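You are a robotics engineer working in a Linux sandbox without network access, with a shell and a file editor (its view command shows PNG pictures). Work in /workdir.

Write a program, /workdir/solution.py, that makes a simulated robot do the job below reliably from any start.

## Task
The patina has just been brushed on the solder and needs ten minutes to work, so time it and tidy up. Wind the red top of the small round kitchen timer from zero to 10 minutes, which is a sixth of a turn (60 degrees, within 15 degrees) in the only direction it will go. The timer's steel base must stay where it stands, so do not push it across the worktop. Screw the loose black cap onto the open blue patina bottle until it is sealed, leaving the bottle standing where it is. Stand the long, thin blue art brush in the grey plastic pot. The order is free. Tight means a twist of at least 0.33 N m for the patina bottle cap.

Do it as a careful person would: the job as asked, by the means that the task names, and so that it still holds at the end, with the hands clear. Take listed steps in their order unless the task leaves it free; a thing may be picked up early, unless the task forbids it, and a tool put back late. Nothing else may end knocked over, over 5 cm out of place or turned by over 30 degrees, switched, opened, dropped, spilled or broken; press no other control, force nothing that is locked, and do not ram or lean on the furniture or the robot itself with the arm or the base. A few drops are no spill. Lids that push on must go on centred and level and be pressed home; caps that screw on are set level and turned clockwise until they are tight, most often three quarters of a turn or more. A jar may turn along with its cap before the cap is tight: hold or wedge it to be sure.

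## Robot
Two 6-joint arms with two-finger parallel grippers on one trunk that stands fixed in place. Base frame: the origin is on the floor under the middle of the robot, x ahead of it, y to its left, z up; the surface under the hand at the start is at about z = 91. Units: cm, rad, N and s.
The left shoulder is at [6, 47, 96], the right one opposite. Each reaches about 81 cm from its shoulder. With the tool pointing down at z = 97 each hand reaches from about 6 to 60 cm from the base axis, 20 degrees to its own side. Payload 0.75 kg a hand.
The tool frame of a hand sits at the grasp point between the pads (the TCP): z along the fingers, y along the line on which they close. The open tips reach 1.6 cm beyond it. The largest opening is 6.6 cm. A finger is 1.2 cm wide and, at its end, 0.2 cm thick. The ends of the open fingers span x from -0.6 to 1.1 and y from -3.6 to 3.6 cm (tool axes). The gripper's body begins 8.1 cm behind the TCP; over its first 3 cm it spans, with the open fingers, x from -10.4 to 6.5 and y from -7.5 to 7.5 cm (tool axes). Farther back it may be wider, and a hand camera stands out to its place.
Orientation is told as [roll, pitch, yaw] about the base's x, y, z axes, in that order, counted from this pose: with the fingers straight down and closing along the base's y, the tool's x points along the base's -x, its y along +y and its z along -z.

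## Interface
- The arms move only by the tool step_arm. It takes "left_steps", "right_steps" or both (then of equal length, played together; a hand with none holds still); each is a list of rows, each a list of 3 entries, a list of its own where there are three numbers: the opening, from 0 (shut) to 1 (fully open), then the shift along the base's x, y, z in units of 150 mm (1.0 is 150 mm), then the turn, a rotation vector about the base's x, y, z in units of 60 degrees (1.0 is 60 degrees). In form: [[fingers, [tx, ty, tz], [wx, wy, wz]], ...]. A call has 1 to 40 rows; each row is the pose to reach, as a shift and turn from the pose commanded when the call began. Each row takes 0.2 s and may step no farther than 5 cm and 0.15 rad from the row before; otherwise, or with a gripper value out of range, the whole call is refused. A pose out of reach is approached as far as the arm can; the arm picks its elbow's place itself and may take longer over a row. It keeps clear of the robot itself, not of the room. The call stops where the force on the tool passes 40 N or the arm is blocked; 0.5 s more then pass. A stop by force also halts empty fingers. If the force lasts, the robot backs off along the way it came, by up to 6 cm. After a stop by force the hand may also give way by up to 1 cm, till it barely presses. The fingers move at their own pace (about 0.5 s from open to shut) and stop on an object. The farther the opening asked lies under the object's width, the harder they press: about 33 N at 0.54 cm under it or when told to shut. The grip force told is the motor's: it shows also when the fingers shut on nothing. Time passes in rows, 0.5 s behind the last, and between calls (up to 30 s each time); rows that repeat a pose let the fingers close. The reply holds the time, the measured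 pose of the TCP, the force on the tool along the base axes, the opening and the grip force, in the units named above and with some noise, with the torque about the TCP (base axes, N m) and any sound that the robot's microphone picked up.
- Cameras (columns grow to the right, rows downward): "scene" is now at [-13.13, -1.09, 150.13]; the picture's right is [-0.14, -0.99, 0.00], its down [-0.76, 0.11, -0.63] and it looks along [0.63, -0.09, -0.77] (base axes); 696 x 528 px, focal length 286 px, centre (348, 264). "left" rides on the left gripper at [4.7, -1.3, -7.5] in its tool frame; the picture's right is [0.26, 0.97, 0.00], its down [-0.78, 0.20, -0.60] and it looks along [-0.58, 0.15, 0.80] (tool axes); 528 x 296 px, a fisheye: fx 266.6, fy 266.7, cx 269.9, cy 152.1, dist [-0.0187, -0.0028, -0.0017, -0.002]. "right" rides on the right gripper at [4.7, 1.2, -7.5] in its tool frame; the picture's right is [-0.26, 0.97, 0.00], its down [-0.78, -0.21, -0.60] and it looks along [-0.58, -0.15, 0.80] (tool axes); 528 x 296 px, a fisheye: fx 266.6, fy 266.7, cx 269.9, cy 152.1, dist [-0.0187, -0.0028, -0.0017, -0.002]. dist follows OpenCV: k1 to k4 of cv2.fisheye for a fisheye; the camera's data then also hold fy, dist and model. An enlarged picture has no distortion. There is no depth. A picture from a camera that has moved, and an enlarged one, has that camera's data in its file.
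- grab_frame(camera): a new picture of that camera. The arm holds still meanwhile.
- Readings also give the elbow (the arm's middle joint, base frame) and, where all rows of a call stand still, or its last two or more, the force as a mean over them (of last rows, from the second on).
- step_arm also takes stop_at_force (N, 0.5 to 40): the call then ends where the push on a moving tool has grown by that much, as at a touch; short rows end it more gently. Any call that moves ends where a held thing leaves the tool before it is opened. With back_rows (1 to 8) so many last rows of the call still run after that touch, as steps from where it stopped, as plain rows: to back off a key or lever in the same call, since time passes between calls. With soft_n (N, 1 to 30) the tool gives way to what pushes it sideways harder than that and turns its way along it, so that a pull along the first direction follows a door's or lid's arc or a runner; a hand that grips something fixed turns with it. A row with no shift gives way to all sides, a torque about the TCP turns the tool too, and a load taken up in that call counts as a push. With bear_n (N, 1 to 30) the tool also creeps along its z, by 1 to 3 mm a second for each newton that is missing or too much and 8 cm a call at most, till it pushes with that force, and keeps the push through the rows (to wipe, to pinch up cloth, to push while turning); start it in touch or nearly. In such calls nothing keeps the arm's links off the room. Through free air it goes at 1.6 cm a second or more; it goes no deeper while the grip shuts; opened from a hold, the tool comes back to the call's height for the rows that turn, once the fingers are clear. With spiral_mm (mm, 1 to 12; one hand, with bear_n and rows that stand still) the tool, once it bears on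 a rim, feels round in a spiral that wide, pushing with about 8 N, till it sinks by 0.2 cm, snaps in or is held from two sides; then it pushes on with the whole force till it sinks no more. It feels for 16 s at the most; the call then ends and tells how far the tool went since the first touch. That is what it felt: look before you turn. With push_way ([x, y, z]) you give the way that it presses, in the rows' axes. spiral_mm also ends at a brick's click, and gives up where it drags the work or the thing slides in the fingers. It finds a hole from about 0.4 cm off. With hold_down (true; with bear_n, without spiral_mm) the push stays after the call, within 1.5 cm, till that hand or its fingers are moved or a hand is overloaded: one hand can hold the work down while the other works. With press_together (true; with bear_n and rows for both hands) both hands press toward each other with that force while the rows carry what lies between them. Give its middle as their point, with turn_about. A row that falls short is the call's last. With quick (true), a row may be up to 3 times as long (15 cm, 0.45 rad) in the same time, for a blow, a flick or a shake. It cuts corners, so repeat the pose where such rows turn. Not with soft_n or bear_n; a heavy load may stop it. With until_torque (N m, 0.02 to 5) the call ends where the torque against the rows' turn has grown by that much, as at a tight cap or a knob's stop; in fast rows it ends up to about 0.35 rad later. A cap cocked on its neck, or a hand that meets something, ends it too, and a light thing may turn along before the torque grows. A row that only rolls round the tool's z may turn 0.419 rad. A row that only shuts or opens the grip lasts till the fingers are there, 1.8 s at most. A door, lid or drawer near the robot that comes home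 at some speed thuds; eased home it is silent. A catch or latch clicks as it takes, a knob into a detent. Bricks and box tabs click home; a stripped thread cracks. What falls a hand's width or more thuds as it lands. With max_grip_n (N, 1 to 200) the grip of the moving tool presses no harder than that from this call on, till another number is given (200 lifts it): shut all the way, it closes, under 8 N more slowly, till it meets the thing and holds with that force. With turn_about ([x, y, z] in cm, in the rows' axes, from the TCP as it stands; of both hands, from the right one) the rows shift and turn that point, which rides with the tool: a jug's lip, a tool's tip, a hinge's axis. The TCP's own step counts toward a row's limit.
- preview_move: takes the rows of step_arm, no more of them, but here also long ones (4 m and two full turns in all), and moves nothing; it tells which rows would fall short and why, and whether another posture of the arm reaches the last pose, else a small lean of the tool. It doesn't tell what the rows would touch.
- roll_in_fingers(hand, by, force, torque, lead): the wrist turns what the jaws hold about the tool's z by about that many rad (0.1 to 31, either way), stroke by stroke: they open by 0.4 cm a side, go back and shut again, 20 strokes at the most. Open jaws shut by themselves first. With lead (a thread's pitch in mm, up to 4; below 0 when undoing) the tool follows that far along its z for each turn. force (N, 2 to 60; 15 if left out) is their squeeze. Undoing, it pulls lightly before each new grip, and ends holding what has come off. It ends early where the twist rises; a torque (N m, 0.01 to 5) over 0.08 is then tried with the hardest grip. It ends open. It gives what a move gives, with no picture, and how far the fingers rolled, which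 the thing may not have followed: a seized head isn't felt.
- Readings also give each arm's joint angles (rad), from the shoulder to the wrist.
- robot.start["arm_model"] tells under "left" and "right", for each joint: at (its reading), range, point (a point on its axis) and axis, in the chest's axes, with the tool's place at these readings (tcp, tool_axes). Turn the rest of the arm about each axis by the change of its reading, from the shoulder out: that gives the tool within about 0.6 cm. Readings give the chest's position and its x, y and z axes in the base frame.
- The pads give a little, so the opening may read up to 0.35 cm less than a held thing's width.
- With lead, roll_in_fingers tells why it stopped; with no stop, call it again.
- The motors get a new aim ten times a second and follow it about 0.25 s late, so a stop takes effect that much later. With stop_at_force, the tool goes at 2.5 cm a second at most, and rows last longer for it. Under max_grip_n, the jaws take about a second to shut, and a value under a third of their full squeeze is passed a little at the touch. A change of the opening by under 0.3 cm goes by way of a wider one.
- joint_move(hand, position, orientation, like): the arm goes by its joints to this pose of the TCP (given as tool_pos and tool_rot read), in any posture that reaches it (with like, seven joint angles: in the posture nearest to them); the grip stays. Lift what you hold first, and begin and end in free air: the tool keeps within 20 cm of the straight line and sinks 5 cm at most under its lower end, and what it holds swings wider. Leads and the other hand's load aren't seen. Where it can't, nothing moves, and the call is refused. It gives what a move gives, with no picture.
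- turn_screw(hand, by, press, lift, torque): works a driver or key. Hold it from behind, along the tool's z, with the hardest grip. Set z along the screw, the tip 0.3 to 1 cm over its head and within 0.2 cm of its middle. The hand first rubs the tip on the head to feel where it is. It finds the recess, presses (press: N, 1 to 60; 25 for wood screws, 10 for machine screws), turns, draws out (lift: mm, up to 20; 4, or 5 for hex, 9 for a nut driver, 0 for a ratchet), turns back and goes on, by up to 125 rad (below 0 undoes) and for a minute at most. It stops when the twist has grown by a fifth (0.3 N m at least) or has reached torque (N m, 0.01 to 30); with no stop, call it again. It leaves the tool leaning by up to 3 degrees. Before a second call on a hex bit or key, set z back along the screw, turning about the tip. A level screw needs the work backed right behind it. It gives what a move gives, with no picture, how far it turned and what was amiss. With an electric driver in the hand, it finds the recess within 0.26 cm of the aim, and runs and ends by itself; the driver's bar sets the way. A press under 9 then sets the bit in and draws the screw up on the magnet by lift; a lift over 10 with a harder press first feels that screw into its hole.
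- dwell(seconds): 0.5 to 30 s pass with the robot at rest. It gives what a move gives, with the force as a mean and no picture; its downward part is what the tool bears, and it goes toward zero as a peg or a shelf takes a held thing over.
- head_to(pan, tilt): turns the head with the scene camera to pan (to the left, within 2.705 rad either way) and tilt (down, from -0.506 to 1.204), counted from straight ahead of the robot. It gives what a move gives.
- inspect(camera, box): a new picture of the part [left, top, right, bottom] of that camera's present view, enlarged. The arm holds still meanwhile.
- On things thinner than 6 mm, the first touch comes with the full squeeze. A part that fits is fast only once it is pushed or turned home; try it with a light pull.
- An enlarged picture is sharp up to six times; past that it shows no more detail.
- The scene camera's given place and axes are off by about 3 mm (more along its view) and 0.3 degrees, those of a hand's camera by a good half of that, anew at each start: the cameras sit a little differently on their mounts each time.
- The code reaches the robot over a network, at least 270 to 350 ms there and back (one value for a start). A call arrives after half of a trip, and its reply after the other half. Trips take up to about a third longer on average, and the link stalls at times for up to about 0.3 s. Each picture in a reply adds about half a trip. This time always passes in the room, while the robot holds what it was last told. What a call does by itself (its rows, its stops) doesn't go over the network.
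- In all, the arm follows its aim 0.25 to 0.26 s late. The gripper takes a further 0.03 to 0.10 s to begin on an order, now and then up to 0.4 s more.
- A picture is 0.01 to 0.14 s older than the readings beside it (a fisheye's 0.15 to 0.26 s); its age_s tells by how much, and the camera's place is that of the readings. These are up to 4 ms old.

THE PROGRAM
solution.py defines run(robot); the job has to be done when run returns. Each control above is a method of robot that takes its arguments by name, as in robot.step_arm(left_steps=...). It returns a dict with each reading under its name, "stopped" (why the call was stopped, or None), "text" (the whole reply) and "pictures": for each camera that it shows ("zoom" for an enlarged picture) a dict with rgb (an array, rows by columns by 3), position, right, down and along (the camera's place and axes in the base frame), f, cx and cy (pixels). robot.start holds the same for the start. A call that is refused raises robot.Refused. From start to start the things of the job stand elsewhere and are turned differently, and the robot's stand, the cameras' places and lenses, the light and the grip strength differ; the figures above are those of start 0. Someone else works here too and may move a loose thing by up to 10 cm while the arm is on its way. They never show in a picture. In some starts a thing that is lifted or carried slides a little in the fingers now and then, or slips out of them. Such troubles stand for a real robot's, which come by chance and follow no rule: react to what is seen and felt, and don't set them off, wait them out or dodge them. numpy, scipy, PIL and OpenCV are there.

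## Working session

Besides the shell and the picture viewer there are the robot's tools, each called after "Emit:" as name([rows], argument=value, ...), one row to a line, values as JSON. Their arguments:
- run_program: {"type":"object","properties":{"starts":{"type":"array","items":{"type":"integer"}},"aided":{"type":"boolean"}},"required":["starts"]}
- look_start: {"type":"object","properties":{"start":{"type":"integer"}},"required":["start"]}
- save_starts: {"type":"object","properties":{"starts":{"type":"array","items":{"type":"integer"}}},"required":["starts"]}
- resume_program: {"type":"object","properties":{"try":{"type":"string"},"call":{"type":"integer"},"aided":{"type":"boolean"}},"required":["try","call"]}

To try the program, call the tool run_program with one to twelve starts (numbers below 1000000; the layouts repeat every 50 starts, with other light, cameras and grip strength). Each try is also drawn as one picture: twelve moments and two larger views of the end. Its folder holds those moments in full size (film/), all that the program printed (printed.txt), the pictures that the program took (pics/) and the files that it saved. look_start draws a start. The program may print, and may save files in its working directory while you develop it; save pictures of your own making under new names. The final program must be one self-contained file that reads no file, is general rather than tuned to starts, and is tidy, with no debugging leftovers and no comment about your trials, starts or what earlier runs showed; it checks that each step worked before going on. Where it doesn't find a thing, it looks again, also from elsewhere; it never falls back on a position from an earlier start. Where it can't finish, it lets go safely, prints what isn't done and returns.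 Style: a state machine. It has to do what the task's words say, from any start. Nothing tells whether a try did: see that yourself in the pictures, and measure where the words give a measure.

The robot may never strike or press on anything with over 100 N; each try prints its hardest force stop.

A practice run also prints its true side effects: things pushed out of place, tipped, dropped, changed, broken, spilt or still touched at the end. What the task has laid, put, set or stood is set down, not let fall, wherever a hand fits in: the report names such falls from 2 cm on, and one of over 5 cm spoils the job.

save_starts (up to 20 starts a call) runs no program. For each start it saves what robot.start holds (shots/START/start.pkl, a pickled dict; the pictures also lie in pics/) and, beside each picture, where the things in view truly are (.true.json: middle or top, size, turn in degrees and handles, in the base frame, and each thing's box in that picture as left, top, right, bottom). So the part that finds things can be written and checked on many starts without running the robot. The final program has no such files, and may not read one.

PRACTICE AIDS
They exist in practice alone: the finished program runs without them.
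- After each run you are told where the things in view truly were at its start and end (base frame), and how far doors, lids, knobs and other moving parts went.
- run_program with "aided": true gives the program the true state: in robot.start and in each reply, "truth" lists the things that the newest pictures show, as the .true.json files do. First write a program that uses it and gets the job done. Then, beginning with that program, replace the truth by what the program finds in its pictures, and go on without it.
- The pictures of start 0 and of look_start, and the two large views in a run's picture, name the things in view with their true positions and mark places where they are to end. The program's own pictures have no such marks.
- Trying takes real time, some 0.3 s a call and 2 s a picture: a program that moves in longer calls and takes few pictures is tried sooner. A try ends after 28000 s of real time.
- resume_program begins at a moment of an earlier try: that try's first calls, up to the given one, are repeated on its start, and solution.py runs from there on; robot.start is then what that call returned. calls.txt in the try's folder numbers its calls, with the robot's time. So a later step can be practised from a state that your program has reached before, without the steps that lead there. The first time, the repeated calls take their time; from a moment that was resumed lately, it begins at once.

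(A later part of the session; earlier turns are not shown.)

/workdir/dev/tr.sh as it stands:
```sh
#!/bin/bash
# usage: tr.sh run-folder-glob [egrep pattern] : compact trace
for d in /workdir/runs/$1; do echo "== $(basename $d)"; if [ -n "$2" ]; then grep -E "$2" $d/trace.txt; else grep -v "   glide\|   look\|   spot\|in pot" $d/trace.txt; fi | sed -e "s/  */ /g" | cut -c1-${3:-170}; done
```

Emit:
run_program(starts=[5,34,26,3,12,15], aided=true)

```text
start 5: the program ran to its end; ended at 370 s after 251 calls; force stops 0; side effects: none; picture: runs/026_start5/film.png
truly, at the start (base frame, cm): timer dial middle [27.6, 5.9, 95.8], turned to 0.0 degrees (shut 0.0, open 355.0); patina bottle middle [49.5, -6.8, 98.4], turned -45.0 degrees; patina brush middle [63.0, 38.5, 91.5], turned -2.0 degrees; brush pot top [41.8, 21.0, 91.4], turned -50.0 degrees; kitchen timer middle [27.6, 5.9, 92.7], turned 25.0 degrees; brush pot middle [41.8, 21.0, 96.0], turned -50.0 degrees; patina bottle cap middle [37.0, -25.0, 91.8], turned -90.0 degrees; heart suncatcher middle [54.3, 17.0, 91.2], turned -82.0 degrees; leaf suncatcher middle [56.9, 28.5, 91.2], turned -96.0 degrees; supply unit drawer middle [46.4, 13.0, 78.8], slid to 0.0 (shut 0.0, open 47.5)
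truly, at the end (base frame, cm): timer dial middle [27.7, 5.9, 95.8], turned to 61.7 degrees (shut 0.0, open 355.0); patina bottle middle [48.9, -7.4, 98.4], turned -63.0 degrees; patina brush middle [44.8, 20.7, 101.3], turned -11.0 degrees; brush pot top [41.8, 21.0, 91.4], turned -50.0 degrees; kitchen timer middle [27.7, 5.9, 92.7], turned 25.0 degrees; grinder switch middle [50.9, 74.4, 95.7], turned to -7.0 degrees (shut -7.0, open 7.0); brush pot middle [41.8, 21.0, 96.0], turned -50.0 degrees
truly, parts that move: timer dial turns from 0 (shut) to 355 (open) degrees: 0 at the start, 0 to 63.5 on the way, 61.7 at the end; supply unit drawer slides from 0 (shut) to 475 (open) mm: 0 at the start, 0 to 0 on the way, 0 at the end; towel unit drawer slides from 0 (shut) to 475 (open) mm: 0 at the start, 0 to 0 on the way, 0 at the end; grinder switch turns from -7 (shut) to 7 (open) degrees: -7 at the start, -7 to -7 on the way, -7 at the end; mixer tap spout turns from 0 (shut) to 60 (open) degrees: 0 at the start, 0 to 0 on the way, 0 at the end; spray trigger turns from 0 (shut) to 20 (open) degrees: -0 at the start, -0 to -0 on the way, -0 at the end; top tool unit drawer slides from 0 (shut) to 475 (open) mm: 0 at the start, 0 to 0 on the way, 0 at the end; diamond bit turns from 0 (shut) to 360 (open) degrees: 0 at the start, 0 to 0 on the way, 0 at the end
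The cap is tight at 0.55 N m

start 34: the program ran to its end; ended at 443 s after 294 calls; force stops 0; side effects: none; picture: runs/026_start34/film.png
truly, at the start (base frame, cm): timer dial middle [56.7, -9.9, 95.8], turned to 0.0 degrees (shut 0.0, open 355.0); patina bottle middle [31.5, -38.6, 98.4], turned 54.0 degrees; patina brush middle [68.0, 23.5, 91.5], turned -2.0 degrees; brush pot top [38.1, 21.5, 91.4], turned 51.0 degrees; kitchen timer middle [56.7, -9.9, 92.7], turned -26.0 degrees; brush pot middle [38.1, 21.5, 96.0], turned 51.0 degrees; patina bottle cap middle [42.0, -40.0, 91.8], turned -90.0 degrees; grinder switch middle [55.9, 59.4, 95.7], turned to -7.0 degrees (shut -7.0, open 7.0); blue glass with a burr middle [63.6, 66.5, 100.1], turned -80.0 degrees; top tool unit drawer middle [51.2, 48.0, 78.5], slid to 0.0 (shut 0.0, open 47.5)
truly, at the end (base frame, cm): timer dial middle [56.6, -9.9, 95.8], turned to 66.6 degrees (shut 0.0, open 355.0); patina bottle middle [29.6, -39.6, 98.4], turned 59.0 degrees; patina brush middle [41.0, 22.4, 101.4], turned 24.0 degrees; brush pot top [38.1, 21.5, 91.4], turned 51.0 degrees; kitchen timer middle [56.6, -9.9, 92.7], turned -22.0 degrees; patina bottle cap middle [41.7, -39.9, 91.8], turned -94.0 degrees; grinder switch middle [55.9, 59.4, 95.7], turned to -7.0 degrees (shut -7.0, open 7.0); brush pot middle [38.1, 21.5, 96.0], turned 51.0 degrees; blue glass with a burr middle [63.6, 66.5, 100.1], turned -80.0 degrees
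truly, parts that move: timer dial turns from 0 (shut) to 355 (open) degrees: 0 at the start, 0 to 68.2 on the way, 66.6 at the end; grinder switch turns from -7 (shut) to 7 (open) degrees: -7 at the start, -7 to -7 on the way, -7 at the end; top tool unit drawer slides from 0 (shut) to 475 (open) mm: 0 at the start, 0 to 0 on the way, 0 at the end; towel unit drawer slides from 0 (shut) to 475 (open) mm: 0 at the start, 0 to 0 on the way, 0 at the end; supply unit drawer slides from 0 (shut) to 475 (open) mm: 0 at the start, 0 to 0 on the way, 0 at the end; spray trigger turns from 0 (shut) to 20 (open) degrees: -0 at the start, -0 to -0 on the way, -0 at the end; light box power button slides from 0 (shut) to 2 (open) mm: -0 at the start, -0 to -0 on the way, -0 at the end
SEAT_CAP: the bottle is not where it was
SEAT_CAP: the bottle is not where it was
SEAT_CAP: the bottle is not where it was
SEAT_CAP: the bottle is not where it was
SEAT_CAP: the bottle is not where it was
Not done: cap

start 26: the program ran to its end; ended at 476 s after 380 calls; force stops 0; side effects: none; picture: runs/026_start26/film.png
truly, at the start (base frame, cm): timer dial middle [39.1, -16.5, 95.8], turned to 0.0 degrees (shut 0.0, open 355.0); patina bottle middle [45.5, -34.8, 98.4], turned 163.0 degrees; patina brush middle [63.0, 28.5, 91.5], turned -2.0 degrees; brush pot top [36.7, 17.9, 91.4], turned 72.0 degrees; kitchen timer middle [39.1, -16.5, 92.7], turned -80.0 degrees; patina bottle cap middle [37.0, -35.0, 91.8], turned -90.0 degrees; grinder switch middle [50.9, 64.4, 95.7], turned to -7.0 degrees (shut -7.0, open 7.0); brush pot middle [36.7, 17.9, 96.0], turned 72.0 degrees; blue glass with a burr middle [58.5, 71.5, 100.1], turned -80.0 degrees; top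 tool unit drawer middle [46.2, 53.0, 78.5], slid to 0.0 (shut 0.0, open 47.5); towel unit drawer middle [46.4, -37.0, 78.8], slid to 0.0 (shut 0.0, open 47.5); light box middle [64.5, 44.0, 92.1], turned 0.0 degrees; stained paper towel middle [63.5, -35.5, 91.1], its own corners [[49.3, -24.5, 91.0], [49.9, -47.2, 91.1], [77.7, -46.5, 91.2], [77.1, -23.8, 91.1]], 100% lying open
truly, at the end (base frame, cm): timer dial middle [39.0, -16.5, 95.8], turned to 65.1 degrees (shut 0.0, open 355.0); patina bottle middle [45.6, -35.0, 98.4], turned 164.0 degrees; patina brush middle [34.6, 15.7, 101.3], turned -124.0 degrees; brush pot top [36.7, 17.9, 91.4], turned 72.0 degrees; kitchen timer middle [39.0, -16.5, 92.7], turned -79.0 degrees; patina bottle cap middle [45.6, -35.0, 105.4], turned -119.0 degrees; grinder switch middle [50.9, 64.4, 95.7], turned to -7.0 degrees (shut -7.0, open 7.0); blue glass with a burr middle [58.5, 71.5, 100.1], turned -80.0 degrees
truly, parts that move: timer dial turns from 0 (shut) to 355 (open) degrees: 0 at the start, 0 to 66.6 on the way, 65.1 at the end; grinder switch turns from -7 (shut) to 7 (open) degrees: -7 at the start, -7 to -7 on the way, -7 at the end; top tool unit drawer slides from 0 (shut) to 475 (open) mm: 0 at the start, 0 to 0 on the way, 0 at the end; towel unit drawer slides from 0 (shut) to 475 (open) mm: 0 at the start, 0 to 0 on the way, 0 at the end; supply unit drawer slides from 0 (shut) to 475 (open) mm: 0 at the start, 0 to 0 on the way, 0 at the end; spray trigger turns from 0 (shut) to 20 (open) degrees: -0 at the start, -0 to -0 on the way, -0 at the end; light box power button slides from 0 (shut) to 2 (open) mm: -0 at the start, -0 to -0 on the way, -0 at the end; diamond bit turns from 0 (shut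) to 360 (open) degrees: 0 at the start, 0 to 0 on the way, 0 at the end
The cap is tight at 0.55 N m
PICK_BRUSH: the brush is not where it was
PICK_BRUSH: the brush was not found
PICK_BRUSH: the brush was not found
PICK_BRUSH: the brush was not found
FETCH_BRUSH: no way was found to reach the brush
Not done: brush

start 3: the program ran to its end; ended at 439 s after 307 calls; force stops 1, the hardest at 41 N; side effects: patina bottle was pushed out of place; picture: runs/026_start3/film.png
truly, at the start (base frame, cm): timer dial middle [48.8, -4.5, 95.8], turned to 0.0 degrees (shut 0.0, open 355.0); patina bottle middle [31.5, -25.5, 98.4], turned 130.0 degrees; patina brush middle [68.0, 38.5, 91.5], turned -2.0 degrees; brush pot top [44.5, 37.9, 91.4], turned -54.0 degrees; kitchen timer middle [48.8, -4.5, 92.7], turned -68.0 degrees; patina bottle cap middle [42.0, -25.0, 91.8], turned -90.0 degrees; brush pot middle [44.5, 37.9, 96.0], turned -54.0 degrees; heart suncatcher middle [59.3, 17.0, 91.2], turned -82.0 degrees; supply unit drawer middle [51.4, 13.0, 78.8], slid to 0.0 (shut 0.0, open 47.5)
truly, at the end (base frame, cm): timer dial middle [48.6, -4.6, 95.8], turned to 64.1 degrees (shut 0.0, open 355.0); patina bottle middle [42.7, -24.5, 98.4], turned 146.0 degrees; patina brush middle [47.3, 39.1, 101.3], turned 32.0 degrees; brush pot top [44.5, 37.9, 91.4], turned -54.0 degrees; kitchen timer middle [48.6, -4.6, 92.7], turned -66.0 degrees; brush pot middle [44.5, 37.9, 96.0], turned -54.0 degrees; patina bottle cap middle [42.7, -24.5, 105.4], turned 30.0 degrees; grinder switch middle [55.9, 74.4, 95.7], turned to -7.0 degrees (shut -7.0, open 7.0)
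truly, parts that move: timer dial turns from 0 (shut) to 355 (open) degrees: 0 at the start, 0 to 66.1 on the way, 64.1 at the end; supply unit drawer slides from 0 (shut) to 475 (open) mm: 0 at the start, 0 to 0 on the way, 0 at the end; grinder switch turns from -7 (shut) to 7 (open) degrees: -7 at the start, -7 to -7 on the way, -7 at the end; towel unit drawer slides from 0 (shut) to 475 (open) mm: 0 at the start, 0 to 0 on the way, 0 at the end; spray trigger turns from 0 (shut) to 20 (open) degrees: -0 at the start, -0 to -0 on the way, -0 at the end; light box power button slides from 0 (shut) to 2 (open) mm: -0 at the start, -0 to -0 on the way, -0 at the end; top tool unit drawer slides from 0 (shut) to 475 (open) mm: 0 at the start, 0 to 0 on the way, 0 at the end; diamond bit turns from 0 (shut) to 360 (open) degrees: 0 at the start, 0 to 0 on the way, 0 at the end
SEAT_CAP: the bottle is not where it was
The cap is tight at 0.59 N m

start 12: the program ran to its end; ended at 480 s after 357 calls; force stops 1, the hardest at 44 N; side effects: patina bottle was pushed out of place; picture: runs/026_start12/film.png
truly, at the start (base frame, cm): timer dial middle [28.0, -12.9, 95.8], turned to 0.0 degrees (shut 0.0, open 355.0); patina bottle middle [27.9, -30.4, 98.4], turned -74.0 degrees; patina brush middle [63.0, 28.5, 91.5], turned -2.0 degrees; brush pot top [28.8, 24.8, 91.4], turned -63.0 degrees; kitchen timer middle [28.0, -12.9, 92.7], turned -128.0 degrees; patina bottle cap middle [37.0, -35.0, 91.8], turned -90.0 degrees; brush pot middle [28.8, 24.8, 96.0], turned -63.0 degrees; grinder switch middle [50.9, 64.4, 95.7], turned to -7.0 degrees (shut -7.0, open 7.0); blue glass with a burr middle [58.6, 71.5, 100.1], turned -80.0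 degrees; top tool unit drawer middle [46.2, 53.0, 78.5], slid to 0.0 (shut 0.0, open 47.5); light box middle [64.5, 44.0, 92.1], turned 0.0 degrees; towel unit drawer middle [46.4, -37.0, 78.8], slid to 0.0 (shut 0.0, open 47.5)
truly, at the end (base frame, cm): timer dial middle [27.9, -12.9, 95.8], turned to 62.6 degrees (shut 0.0, open 355.0); patina bottle middle [40.6, -36.3, 98.4], turned -75.0 degrees; patina brush middle [63.0, 28.5, 91.5], turned -2.0 degrees; brush pot top [28.8, 24.8, 91.4], turned -63.0 degrees; kitchen timer middle [27.9, -12.9, 92.7], turned -130.0 degrees; patina bottle cap middle [40.6, -36.3, 105.4], turned 25.0 degrees; grinder switch middle [50.9, 64.4, 95.7], turned to -7.0 degrees (shut -7.0, open 7.0); brush pot middle [28.8, 24.8, 96.0], turned -63.0 degrees; blue glass with a burr middle [58.6, 71.5, 100.1], turned -80.0 degrees
truly, parts that move: timer dial turns from 0 (shut) to 355 (open) degrees: 0 at the start, 0 to 64.2 on the way, 62.6 at the end; grinder switch turns from -7 (shut) to 7 (open) degrees: -7 at the start, -7 to -7 on the way, -7 at the end; top tool unit drawer slides from 0 (shut) to 475 (open) mm: 0 at the start, 0 to 0 on the way, 0 at the end; towel unit drawer slides from 0 (shut) to 475 (open) mm: 0 at the start, 0 to 0 on the way, 0 at the end; supply unit drawer slides from 0 (shut) to 475 (open) mm: 0 at the start, 0 to 0 on the way, 0 at the end; spray trigger turns from 0 (shut) to 20 (open) degrees: -0 at the start, -0 to -0 on the way, -0 at the end; diamond bit turns from 0 (shut) to 360 (open) degrees: 0 at the start, 0 to 0 on the way, 0 at the end; light box power button slides from 0 (shut) to 2 (open) mm: -0 at the start, -0 to -0 on the way, -0 at the end
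SEAT_CAP: the bottle is not where it was
The cap is tight at 0.62 N m
PICK_BRUSH: the brush is not where it was
PICK_BRUSH: the brush is not where it was
PICK_BRUSH: the brush is not where it was
PICK_BRUSH: the brush is not where it was
PICK_BRUSH: the brush is not where it was
Not done: brush

start 15: the program ran to its end; ended at 359 s after 237 calls; force stops 0; side effects: none; picture: runs/026_start15/film.png
truly, at the start (base frame, cm): timer dial middle [30.4, 10.3, 95.8], turned to 0.0 degrees (shut 0.0, open 355.0); patina bottle middle [48.8, -7.2, 98.4], turned 137.0 degrees; patina brush middle [63.0, 38.5, 91.5], turned -2.0 degrees; brush pot top [39.2, 27.9, 91.4], turned -105.0 degrees; kitchen timer middle [30.4, 10.3, 92.7], turned -89.0 degrees; brush pot middle [39.2, 27.9, 96.0], turned -105.0 degrees; patina bottle cap middle [37.0, -25.0, 91.8], turned -90.0 degrees; heart suncatcher middle [54.3, 17.0, 91.2], turned -82.0 degrees; leaf suncatcher middle [56.9, 28.5, 91.2], turned -96.0 degrees; supply unit drawer middle [46.4, 13.0, 78.8], slid to 0.0 (shut 0.0, open 47.5); bluebird suncatcher middle [66.3, -58.2, 92.3], turned -88.0 degrees; star suncatcher middle [69.7, 17.3, 91.2], turned -76.0 degrees
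truly, at the end (base frame, cm): timer dial middle [30.4, 10.6, 95.8], turned to 53.7 degrees (shut 0.0, open 355.0); patina bottle middle [48.3, -7.7, 98.4], turned 114.0 degrees; patina brush middle [40.1, 25.0, 101.4], turned -81.0 degrees; brush pot top [39.2, 27.9, 91.4], turned -105.0 degrees; kitchen timer middle [30.4, 10.6, 92.7], turned -96.0 degrees; brush pot middle [39.2, 27.9, 96.0], turned -105.0 degrees; grinder switch middle [50.9, 74.4, 95.7], turned to -7.0 degrees (shut -7.0, open 7.0)
truly, parts that move: timer dial turns from 0 (shut) to 355 (open) degrees: 0 at the start, 0 to 55.9 on the way, 53.7 at the end; supply unit drawer slides from 0 (shut) to 475 (open) mm: 0 at the start, 0 to 0 on the way, 0 at the end; grinder switch turns from -7 (shut) to 7 (open) degrees: -7 at the start, -7 to -7 on the way, -7 at the end; towel unit drawer slides from 0 (shut) to 475 (open) mm: 0 at the start, 0 to 0 on the way, 0 at the end; mixer tap spout turns from 0 (shut) to 60 (open) degrees: 0 at the start, 0 to 0 on the way, 0 at the end; spray trigger turns from 0 (shut) to 20 (open) degrees: -0 at the start, -0 to -0 on the way, -0 at the end; top tool unit drawer slides from 0 (shut) to 475 (open) mm: 0 at the start, 0 to 0 on the way, 0 at the end; diamond bit turns from 0 (shut) to 360 (open) degrees: 0 at the start, 0 to 0 on the way, 0 at the end
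The cap is tight at 0.61 N m
```

```bash
cd /workdir && bash dev/tr.sh '026*' "lowered|SETB|!|MOVED|[0-9] in \[|dial [0-9]" 130
```

```text
== 026_start12
56 65 lowered 0 [-0.32 -0.2 15.32] [5.2 2.7 2.7] (rel 0 [0 -0.1 14.9] b [27.9 -30.4 98.4 -74 0])
64 78 lowered 1 [0.25 0.03 15.17] [0.6 -0.2 11.7] (rel 7 [0 0 14.6] b [28.4 -30.3 98.4 -67 0])
73 93 lowered 2 [-0.27 -0.19 15.83] [-4.3 -1.5 9.5] (rel 7 [-0.4 -0.3 14.6] b [29.3 -29.9 98.5 -66 4])
81 105 lowered 3 [-0.25 -0.17 15.6] [-1.8 1.1 9.6] (rel 7 [-0.2 -0.1 14.7] b [29.8 -29.8 98.4 -66 1])
91 122 lowered 4 [0.17 -0.02 15.89] [5.4 3.2 21.7] (rel 11 [1.2 0.9 14.5] b [29.4 -30.6 98.6 -61 11])
99 135 lowered 5 [0.15 0.02 15.4] [5.3 2.9 16.1] (rel 17 [1.9 1.4 14.2] b [28.6 -31.5 98.6 -54 19])
101 135 SETBACK SEAT_CAP the bottle is not where it was
108 149 ! step_arm (stops so far: 1, the hardest at 44 N stopped in row 8 (right hand): the force on the tool passed its limit at 
109 150 ! step_arm (stops so far: 1, the hardest at 44 N)
110 152 ! step_arm (stops so far: 1, the hardest at 44 N)
111 154 ! joint_move (stops so far: 1, the hardest at 44 N)
122 164 ! step_arm (stops so far: 1, the hardest at 44 N)
123 165 ! joint_move (stops so far: 1, the hardest at 44 N)
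127 170 ! step_arm (stops so far: 1, the hardest at 44 N)
129 173 ! step_arm (stops so far: 1, the hardest at 44 N)
130 175 ! step_arm (stops so far: 1, the hardest at 44 N)
131 177 ! step_arm (stops so far: 1, the hardest at 44 N)
133 183 ! step_arm (stops so far: 1, the hardest at 44 N)
134 185 ! step_arm (stops so far: 1, the hardest at 44 N)
135 187 ! step_arm (stops so far: 1, the hardest at 44 N)
136 188 ! step_arm (stops so far: 1, the hardest at 44 N)
137 190 ! step_arm (stops so far: 1, the hardest at 44 N)
138 193 ! joint_move (stops so far: 1, the hardest at 44 N)
140 196 ! joint_move (stops so far: 1, the hardest at 44 N)
142 199 ! joint_move (stops so far: 1, the hardest at 44 N)
144 202 ! joint_move (stops so far: 1, the hardest at 44 N)
147 205 ! step_arm (stops so far: 1, the hardest at 44 N)
150 209 ! step_arm (stops so far: 1, the hardest at 44 N)
151 211 ! step_arm (stops so far: 1, the hardest at 44 N)
152 213 ! step_arm (stops so far: 1, the hardest at 44 N)
153 216 ! step_arm (stops so far: 1, the hardest at 44 N)
154 217 ! step_arm (stops so far: 1, the hardest at 44 N)
156 220 ! joint_move (stops so far: 1, the hardest at 44 N)
161 223 ! step_arm (stops so far: 1, the hardest at 44 N)
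163 226 ! step_arm (stops so far: 1, the hardest at 44 N)
165 230 ! step_arm (stops so far: 1, the hardest at 44 N)
166 231 ! step_arm (stops so far: 1, the hardest at 44 N)
167 233 ! step_arm (stops so far: 1, the hardest at 44 N)
168 235 ! step_arm (stops so far: 1, the hardest at 44 N)
169 237 ! step_arm (stops so far: 1, the hardest at 44 N)
170 239 ! step_arm (stops so far: 1, the hardest at 44 N)
171 241 ! step_arm (stops so far: 1, the hardest at 44 N)
172 242 ! step_arm (stops so far: 1, the hardest at 44 N)
173 244 ! step_arm (stops so far: 1, the hardest at 44 N)
174 246 ! step_arm (stops so far: 1, the hardest at 44 N)
175 248 ! step_arm (stops so far: 1, the hardest at 44 N)
176 250 ! step_arm (stops so far: 1, the hardest at 44 N)
177 252 ! step_arm (stops so far: 1, the hardest at 44 N)
178 253 ! step_arm (stops so far: 1, the hardest at 44 N)
179 254 ! step_arm (stops so far: 1, the hardest at 44 N)
180 256 ! step_arm (stops so far: 1, the hardest at 44 N)
181 260 ! step_arm (stops so far: 1, the hardest at 44 N)
182 262 ! step_arm (stops so far: 1, the hardest at 44 N)
183 264 ! step_arm (stops so far: 1, the hardest at 44 N)
184 266 ! step_arm (stops so far: 1, the hardest at 44 N)
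185 268 ! step_arm (stops so far: 1, the hardest at 44 N)
186 269 ! step_arm (stops so far: 1, the hardest at 44 N)
187 271 ! step_arm (stops so far: 1, the hardest at 44 N)
188 273 ! step_arm (stops so far: 1, the hardest at 44 N)
189 275 ! step_arm (stops so far: 1, the hardest at 44 N)
190 276 ! step_arm (stops so far: 1, the hardest at 44 N)
191 278 ! step_arm (stops so far: 1, the hardest at 44 N)
192 279 ! step_arm (stops so far: 1, the hardest at 44 N)
193 280 ! step_arm (stops so far: 1, the hardest at 44 N)
194 282 ! step_arm (stops so far: 1, the hardest at 44 N)
195 284 ! step_arm (stops so far: 1, the hardest at 44 N)
196 287 ! joint_move (stops so far: 1, the hardest at 44 N)
197 288 ! step_arm (stops so far: 1, the hardest at 44 N)
198 290 ! step_arm (stops so far: 1, the hardest at 44 N)
199 292 ! step_arm (stops so far: 1, the hardest at 44 N)
200 294 ! joint_move (stops so far: 1, the hardest at 44 N)
201 296 ! joint_move (stops so far: 1, the hardest at 44 N)
202 298 ! joint_move (stops so far: 1, the hardest at 44 N)
213 306 ! joint_move (stops so far: 1, the hardest at 44 N)
217 311 ! step_arm (stops so far: 1, the hardest at 44 N)
219 315 ! step_arm (stops so far: 1, the hardest at 44 N)
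220 316 ! step_arm (stops so far: 1, the hardest at 44 N)
221 318 ! step_arm (stops so far: 1, the hardest at 44 N)
223 324 ! step_arm (stops so far: 1, the hardest at 44 N)
224 326 ! step_arm (stops so far: 1, the hardest at 44 N)
225 328 ! step_arm (stops so far: 1, the hardest at 44 N)
226 330 ! step_arm (stops so far: 1, the hardest at 44 N)
227 332 ! step_arm (stops so far: 1, the hardest at 44 N)
228 334 ! joint_move (stops so far: 1, the hardest at 44 N)
240 344 ! step_arm (stops so far: 1, the hardest at 44 N)
241 346 ! joint_move (stops so far: 1, the hardest at 44 N)
244 350 ! step_arm (stops so far: 1, the hardest at 44 N)
245 350 SETBACK PICK_BRUSH the brush is not where it was
246 353 ! step_arm (stops so far: 1, the hardest at 44 N)
247 355 ! joint_move (stops so far: 1, the hardest at 44 N)
258 365 ! joint_move (stops so far: 1, the hardest at 44 N)
261 369 ! step_arm (stops so far: 1, the hardest at 44 N)
262 369 SETBACK PICK_BRUSH the brush is not where it was
263 372 ! step_arm (stops so far: 1, the hardest at 44 N)
264 374 ! joint_move (stops so far: 1, the hardest at 44 N)
275 384 ! joint_move (stops so far: 1, the hardest at 44 N)
278 388 ! step_arm (stops so far: 1, the hardest at 44 N)
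279 388 SETBACK PICK_BRUSH the brush is not where it was
280 391 ! step_arm (stops so far: 1, the hardest at 44 N)
281 393 ! joint_move (stops so far: 1, the hardest at 44 N)
292 403 ! joint_move (stops so far: 1, the hardest at 44 N)
295 407 ! step_arm (stops so far: 1, the hardest at 44 N)
296 407 SETBACK PICK_BRUSH the brush is not where it was
297 410 ! step_arm (stops so far: 1, the hardest at 44 N)
298 412 ! joint_move (stops so far: 1, the hardest at 44 N)
309 423 ! joint_move (stops so far: 1, the hardest at 44 N)
312 426 ! step_arm (stops so far: 1, the hardest at 44 N)
313 426 SETBACK PICK_BRUSH the brush is not where it was
314 430 ! step_arm (stops so far: 1, the hardest at 44 N)
315 432 ! joint_move (stops so far: 1, the hardest at 44 N)
327 439 ! step_arm (stops so far: 1, the hardest at 44 N)
328 441 ! joint_move (stops so far: 1, the hardest at 44 N)
329 443 ! joint_move (stops so far: 1, the hardest at 44 N)
332 447 ! step_arm (stops so far: 1, the hardest at 44 N)
334 450 ! step_arm (stops so far: 1, the hardest at 44 N)
335 452 ! step_arm (stops so far: 1, the hardest at 44 N)
337 455 ! step_arm (stops so far: 1, the hardest at 44 N)
338 456 ! step_arm (stops so far: 1, the hardest at 44 N)
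339 458 ! step_arm (stops so far: 1, the hardest at 44 N)
340 463 ! step_arm (stops so far: 1, the hardest at 44 N)
341 464 ! step_arm (stops so far: 1, the hardest at 44 N)
342 465 ! step_arm (stops so far: 1, the hardest at 44 N)
343 467 ! step_arm (stops so far: 1, the hardest at 44 N)
344 470 ! step_arm (stops so far: 1, the hardest at 44 N)
345 472 ! joint_move (stops so far: 1, the hardest at 44 N)
346 473 ! joint_move (stops so far: 1, the hardest at 44 N)
347 473 dial 63.50 ((dial [27.9 -12.9 95.8 63.2 0]) (timer [27.9 -12.9 92.7 -130 0]))
== 026_start15
56 75 lowered 0 [-0.02 -0.1 14.55] [0.2 -1.2 -0.1] (rel 357 [0 -0.1 14.7] b [48.7 -7.3 98.4 134 0])
185 290 in [-0.07 -0.05 0.01] ((brush [39.3 25.7 102.2 -94 81]) (pot [39.2 27.9 96 -105 0]))
223 350 dial 54.50 ((dial [30.4 10.6 95.8 54.5 0]) (timer [30.4 10.6 92.7 -96 0]))
== 026_start26
46 53 lowered 0 [-0.2 -0.09 14.99] [6.8 1.5 2.3] (rel 1 [-0.1 0 14.7] b [45.5 -34.9 98.4 164 0])
166 234 SETBACK PICK_BRUSH the brush is not where it was
200 279 in [0.01 -0.02 -0.1] ((brush [34.9 16 103.1 -124 72]) (pot [36.7 17.9 96 72 0]))
238 322 SETBACK PICK_BRUSH the brush was not found
272 358 SETBACK PICK_BRUSH the brush was not found
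305 393 SETBACK PICK_BRUSH the brush was not found
338 428 SETBACK FETCH_BRUSH no way was found to reach the brush
370 470 dial 66.50 ((dial [39 -16.5 95.8 65.6 0]) (timer [39 -16.5 92.7 -79 0]))
== 026_start3
52 66 lowered 0 [-0.4 -0.22 15.16] [-1 -0.4 -0.5] (rel 358 [0 0 14.6] b [31.4 -25.6 98.4 128 0])
61 81 lowered 1 [0.18 0.09 15.39] [2.5 2.1 14.6] (rel 0 [-0.1 0 14.6] b [32 -25.3 98.4 130 0])
72 100 lowered 2 [-0.18 -0.14 15.64] [-2.8 -2 7.5] (rel 3 [-0.3 -0.2 14.6] b [32.7 -25 98.5 133 3])
83 118 lowered 3 [0.02 -0.18 15.67] [9.5 5.5 19.2] (rel 11 [1.3 1.2 14.4] b [31.7 -26.3 98.6 142 14])
85 118 SETBACK SEAT_CAP the bottle is not where it was
92 132 ! step_arm (stops so far: 1, the hardest at 41 N stopped in row 9 (right hand): the force on the tool passed its limit at 4
93 133 ! step_arm (stops so far: 1, the hardest at 41 N)
94 136 ! step_arm (stops so far: 1, the hardest at 41 N)
95 138 ! joint_move (stops so far: 1, the hardest at 41 N)
106 146 ! step_arm (stops so far: 1, the hardest at 41 N)
107 148 ! joint_move (stops so far: 1, the hardest at 41 N)
110 151 ! step_arm (stops so far: 1, the hardest at 41 N)
112 154 ! step_arm (stops so far: 1, the hardest at 41 N)
113 156 ! step_arm (stops so far: 1, the hardest at 41 N)
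114 158 ! step_arm (stops so far: 1, the hardest at 41 N)
116 162 ! step_arm (stops so far: 1, the hardest at 41 N)
117 163 ! step_arm (stops so far: 1, the hardest at 41 N)
118 166 ! step_arm (stops so far: 1, the hardest at 41 N)
120 169 ! step_arm (stops so far: 1, the hardest at 41 N)
121 171 ! step_arm (stops so far: 1, the hardest at 41 N)
122 173 ! step_arm (stops so far: 1, the hardest at 41 N)
123 175 ! step_arm (stops so far: 1, the hardest at 41 N)
124 177 ! joint_move (stops so far: 1, the hardest at 41 N)
126 180 ! joint_move (stops so far: 1, the hardest at 41 N)
128 184 ! joint_move (stops so far: 1, the hardest at 41 N)
130 187 ! joint_move (stops so far: 1, the hardest at 41 N)
131 189 ! joint_move (stops so far: 1, the hardest at 41 N)
132 191 ! joint_move (stops so far: 1, the hardest at 41 N)
139 196 ! step_arm (stops so far: 1, the hardest at 41 N)
142 200 ! step_arm (stops so far: 1, the hardest at 41 N)
143 202 ! step_arm (stops so far: 1, the hardest at 41 N)
144 204 ! step_arm (stops so far: 1, the hardest at 41 N)
145 205 ! step_arm (stops so far: 1, the hardest at 41 N)
147 208 ! joint_move (stops so far: 1, the hardest at 41 N)
150 211 ! step_arm (stops so far: 1, the hardest at 41 N)
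152 214 ! step_arm (stops so far: 1, the hardest at 41 N)
154 218 ! step_arm (stops so far: 1, the hardest at 41 N)
155 219 ! step_arm (stops so far: 1, the hardest at 41 N)
156 221 ! step_arm (stops so far: 1, the hardest at 41 N)
157 223 ! step_arm (stops so far: 1, the hardest at 41 N)
158 225 ! step_arm (stops so far: 1, the hardest at 41 N)
159 226 ! step_arm (stops so far: 1, the hardest at 41 N)
160 228 ! step_arm (stops so far: 1, the hardest at 41 N)
161 230 ! step_arm (stops so far: 1, the hardest at 41 N)
162 232 ! step_arm (stops so far: 1, the hardest at 41 N)
163 234 ! step_arm (stops so far: 1, the hardest at 41 N)
164 236 ! step_arm (stops so far: 1, the hardest at 41 N)
165 238 ! step_arm (stops so far: 1, the hardest at 41 N)
166 240 ! step_arm (stops so far: 1, the hardest at 41 N)
167 241 ! step_arm (stops so far: 1, the hardest at 41 N)
168 242 ! step_arm (stops so far: 1, the hardest at 41 N)
169 244 ! step_arm (stops so far: 1, the hardest at 41 N)
170 249 ! step_arm (stops so far: 1, the hardest at 41 N)
171 251 ! step_arm (stops so far: 1, the hardest at 41 N)
172 253 ! step_arm (stops so far: 1, the hardest at 41 N)
173 254 ! step_arm (stops so far: 1, the hardest at 41 N)
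174 256 ! step_arm (stops so far: 1, the hardest at 41 N)
175 258 ! step_arm (stops so far: 1, the hardest at 41 N)
176 260 ! step_arm (stops so far: 1, the hardest at 41 N)
177 262 ! step_arm (stops so far: 1, the hardest at 41 N)
178 264 ! step_arm (stops so far: 1, the hardest at 41 N)
179 265 ! step_arm (stops so far: 1, the hardest at 41 N)
180 267 ! step_arm (stops so far: 1, the hardest at 41 N)
181 268 ! step_arm (stops so far: 1, the hardest at 41 N)
182 270 ! step_arm (stops so far: 1, the hardest at 41 N)
183 271 ! step_arm (stops so far: 1, the hardest at 41 N)
184 272 ! step_arm (stops so far: 1, the hardest at 41 N)
185 274 ! step_arm (stops so far: 1, the hardest at 41 N)
186 276 ! step_arm (stops so far: 1, the hardest at 41 N)
187 278 ! joint_move (stops so far: 1, the hardest at 41 N)
188 280 ! step_arm (stops so far: 1, the hardest at 41 N)
189 282 ! step_arm (stops so far: 1, the hardest at 41 N)
190 284 ! step_arm (stops so far: 1, the hardest at 41 N)
191 286 ! joint_move (stops so far: 1, the hardest at 41 N)
192 288 ! joint_move (stops so far: 1, the hardest at 41 N)
193 290 ! joint_move (stops so far: 1, the hardest at 41 N)
204 298 ! joint_move (stops so far: 1, the hardest at 41 N)
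207 301 ! step_arm (stops so far: 1, the hardest at 41 N)
209 304 ! step_arm (stops so far: 1, the hardest at 41 N)
211 308 ! step_arm (stops so far: 1, the hardest at 41 N)
212 310 ! step_arm (stops so far: 1, the hardest at 41 N)
213 311 ! step_arm (stops so far: 1, the hardest at 41 N)
214 314 ! step_arm (stops so far: 1, the hardest at 41 N)
216 317 ! step_arm (stops so far: 1, the hardest at 41 N)
217 319 ! step_arm (stops so far: 1, the hardest at 41 N)
218 322 ! step_arm (stops so far: 1, the hardest at 41 N)
219 324 ! step_arm (stops so far: 1, the hardest at 41 N)
220 326 ! joint_move (stops so far: 1, the hardest at 41 N)
232 335 ! step_arm (stops so far: 1, the hardest at 41 N)
233 338 ! joint_move (stops so far: 1, the hardest at 41 N)
236 342 ! step_arm (stops so far: 1, the hardest at 41 N)
238 344 ! step_arm (stops so far: 1, the hardest at 41 N)
240 348 ! step_arm (stops so far: 1, the hardest at 41 N)
241 350 ! step_arm (stops so far: 1, the hardest at 41 N)
242 352 ! step_arm (stops so far: 1, the hardest at 41 N)
243 353 ! step_arm (stops so far: 1, the hardest at 41 N)
244 355 ! step_arm (stops so far: 1, the hardest at 41 N)
245 358 ! step_arm (stops so far: 1, the hardest at 41 N)
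246 360 ! joint_move (stops so far: 1, the hardest at 41 N)
247 362 ! joint_move (stops so far: 1, the hardest at 41 N)
248 364 ! joint_move (stops so far: 1, the hardest at 41 N)
251 367 ! step_arm (stops so far: 1, the hardest at 41 N)
255 370 ! step_arm (stops so far: 1, the hardest at 41 N)
256 375 ! step_arm (stops so far: 1, the hardest at 41 N)
257 375 in [-0.03 -0.13 0.01] ((brush [46.3 39 102.6 41 81]) (pot [44.5 37.9 96 -54 0]))
258 377 ! step_arm (stops so far: 1, the hardest at 41 N)
259 379 ! step_arm (stops so far: 1, the hardest at 41 N)
260 381 ! step_arm (stops so far: 1, the hardest at 41 N)
261 383 ! step_arm (stops so far: 1, the hardest at 41 N)
262 385 ! joint_move (stops so far: 1, the hardest at 41 N)
263 388 ! joint_move (stops so far: 1, the hardest at 41 N)
264 390 ! joint_move (stops so far: 1, the hardest at 41 N)
276 398 ! step_arm (stops so far: 1, the hardest at 41 N)
277 400 ! joint_move (stops so far: 1, the hardest at 41 N)
280 404 ! step_arm (stops so far: 1, the hardest at 41 N)
282 407 ! step_arm (stops so far: 1, the hardest at 41 N)
283 409 ! step_arm (stops so far: 1, the hardest at 41 N)
285 412 ! step_arm (stops so far: 1, the hardest at 41 N)
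286 414 ! step_arm (stops so far: 1, the hardest at 41 N)
287 416 ! step_arm (stops so far: 1, the hardest at 41 N)
288 418 ! step_arm (stops so far: 1, the hardest at 41 N)
289 422 ! step_arm (stops so far: 1, the hardest at 41 N)
290 424 ! step_arm (stops so far: 1, the hardest at 41 N)
291 425 ! step_arm (stops so far: 1, the hardest at 41 N)
292 427 ! step_arm (stops so far: 1, the hardest at 41 N)
293 429 ! step_arm (stops so far: 1, the hardest at 41 N)
294 431 ! joint_move (stops so far: 1, the hardest at 41 N)
295 432 ! joint_move (stops so far: 1, the hardest at 41 N)
296 432 dial 65.00 ((dial [48.6 -4.6 95.8 64.7 0]) (timer [48.6 -4.6 92.7 -66 0]))
== 026_start34
46 58 lowered 0 [-0.3 0.01 15.09] [-2.7 -0.3 -7.2] (rel 0 [-0.1 0 14.9] b [31.5 -38.6 98.4 54 0])
57 77 lowered 1 [-0.05 0.1 15.41] [3.7 0.9 15.3] (rel 0 [0.2 0.1 14.7] b [31.8 -38.5 98.4 53 2])
66 92 lowered 2 [-0.12 0.07 15.66] [-4 -1.2 8.7] (rel 6 [-0.2 -0.1 14.7] b [32.9 -38.2 98.4 59 2])
77 112 lowered 3 [-0.37 -0.15 15.77] [-5.8 -2.6 13.4] (rel 8 [1.3 0.4 14.5] b [31.8 -38.8 98.6 61 11])
88 131 lowered 4 [0.19 0.04 15.61] [9.8 4.1 22.9] (rel 7 [1.7 0.6 14.4] b [31.3 -39.1 98.6 60 14])
90 131 SETBACK SEAT_CAP the bottle is not where it was
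91 135 MOVED patina bottle [31.3 -39.1 98.6] [29.6 -39.6 98.4] 60.00 59.00 0
108 153 SETBACK SEAT_CAP the bottle is not where it was
126 175 SETBACK SEAT_CAP the bottle is not where it was
144 198 SETBACK SEAT_CAP the bottle is not where it was
162 221 SETBACK SEAT_CAP the bottle is not where it was
241 373 in [0.11 -0.03 0.21] ((brush [40.4 22 102.8 28 81]) (pot [38.1 21.5 96 51 0]))
282 436 dial 63.00 ((dial [56.6 -9.9 95.8 67.4 0]) (timer [56.6 -9.9 92.7 -22 0]))
== 026_start5
55 73 lowered 0 [-0.06 -0.21 15.45] [-0.6 -1.6 3.7] (rel 0 [-0.1 -0.1 15.6] b [49.4 -7 98.4 -51 0])
66 92 lowered 1 [-0.09 -0.1 15.64] [-9.7 -8.2 -1.8] (rel 0 [0 0 15.6] b [49.4 -7 98.4 -52 0])
76 107 lowered 2 [0.12 0.15 14.85] [9.4 9.8 6.1] (rel 0 [0 0.1 14.9] b [49.5 -7 98.4 -52 0])
202 308 in [-0.14 -0.03 0.21] ((brush [40.8 21.1 103.5 -22 85]) (pot [41.8 21 96 -50 0]))
239 363 dial 63.00 ((dial [27.7 5.9 95.8 62.3 0]) (timer [27.7 5.9 92.7 25 0]))
```

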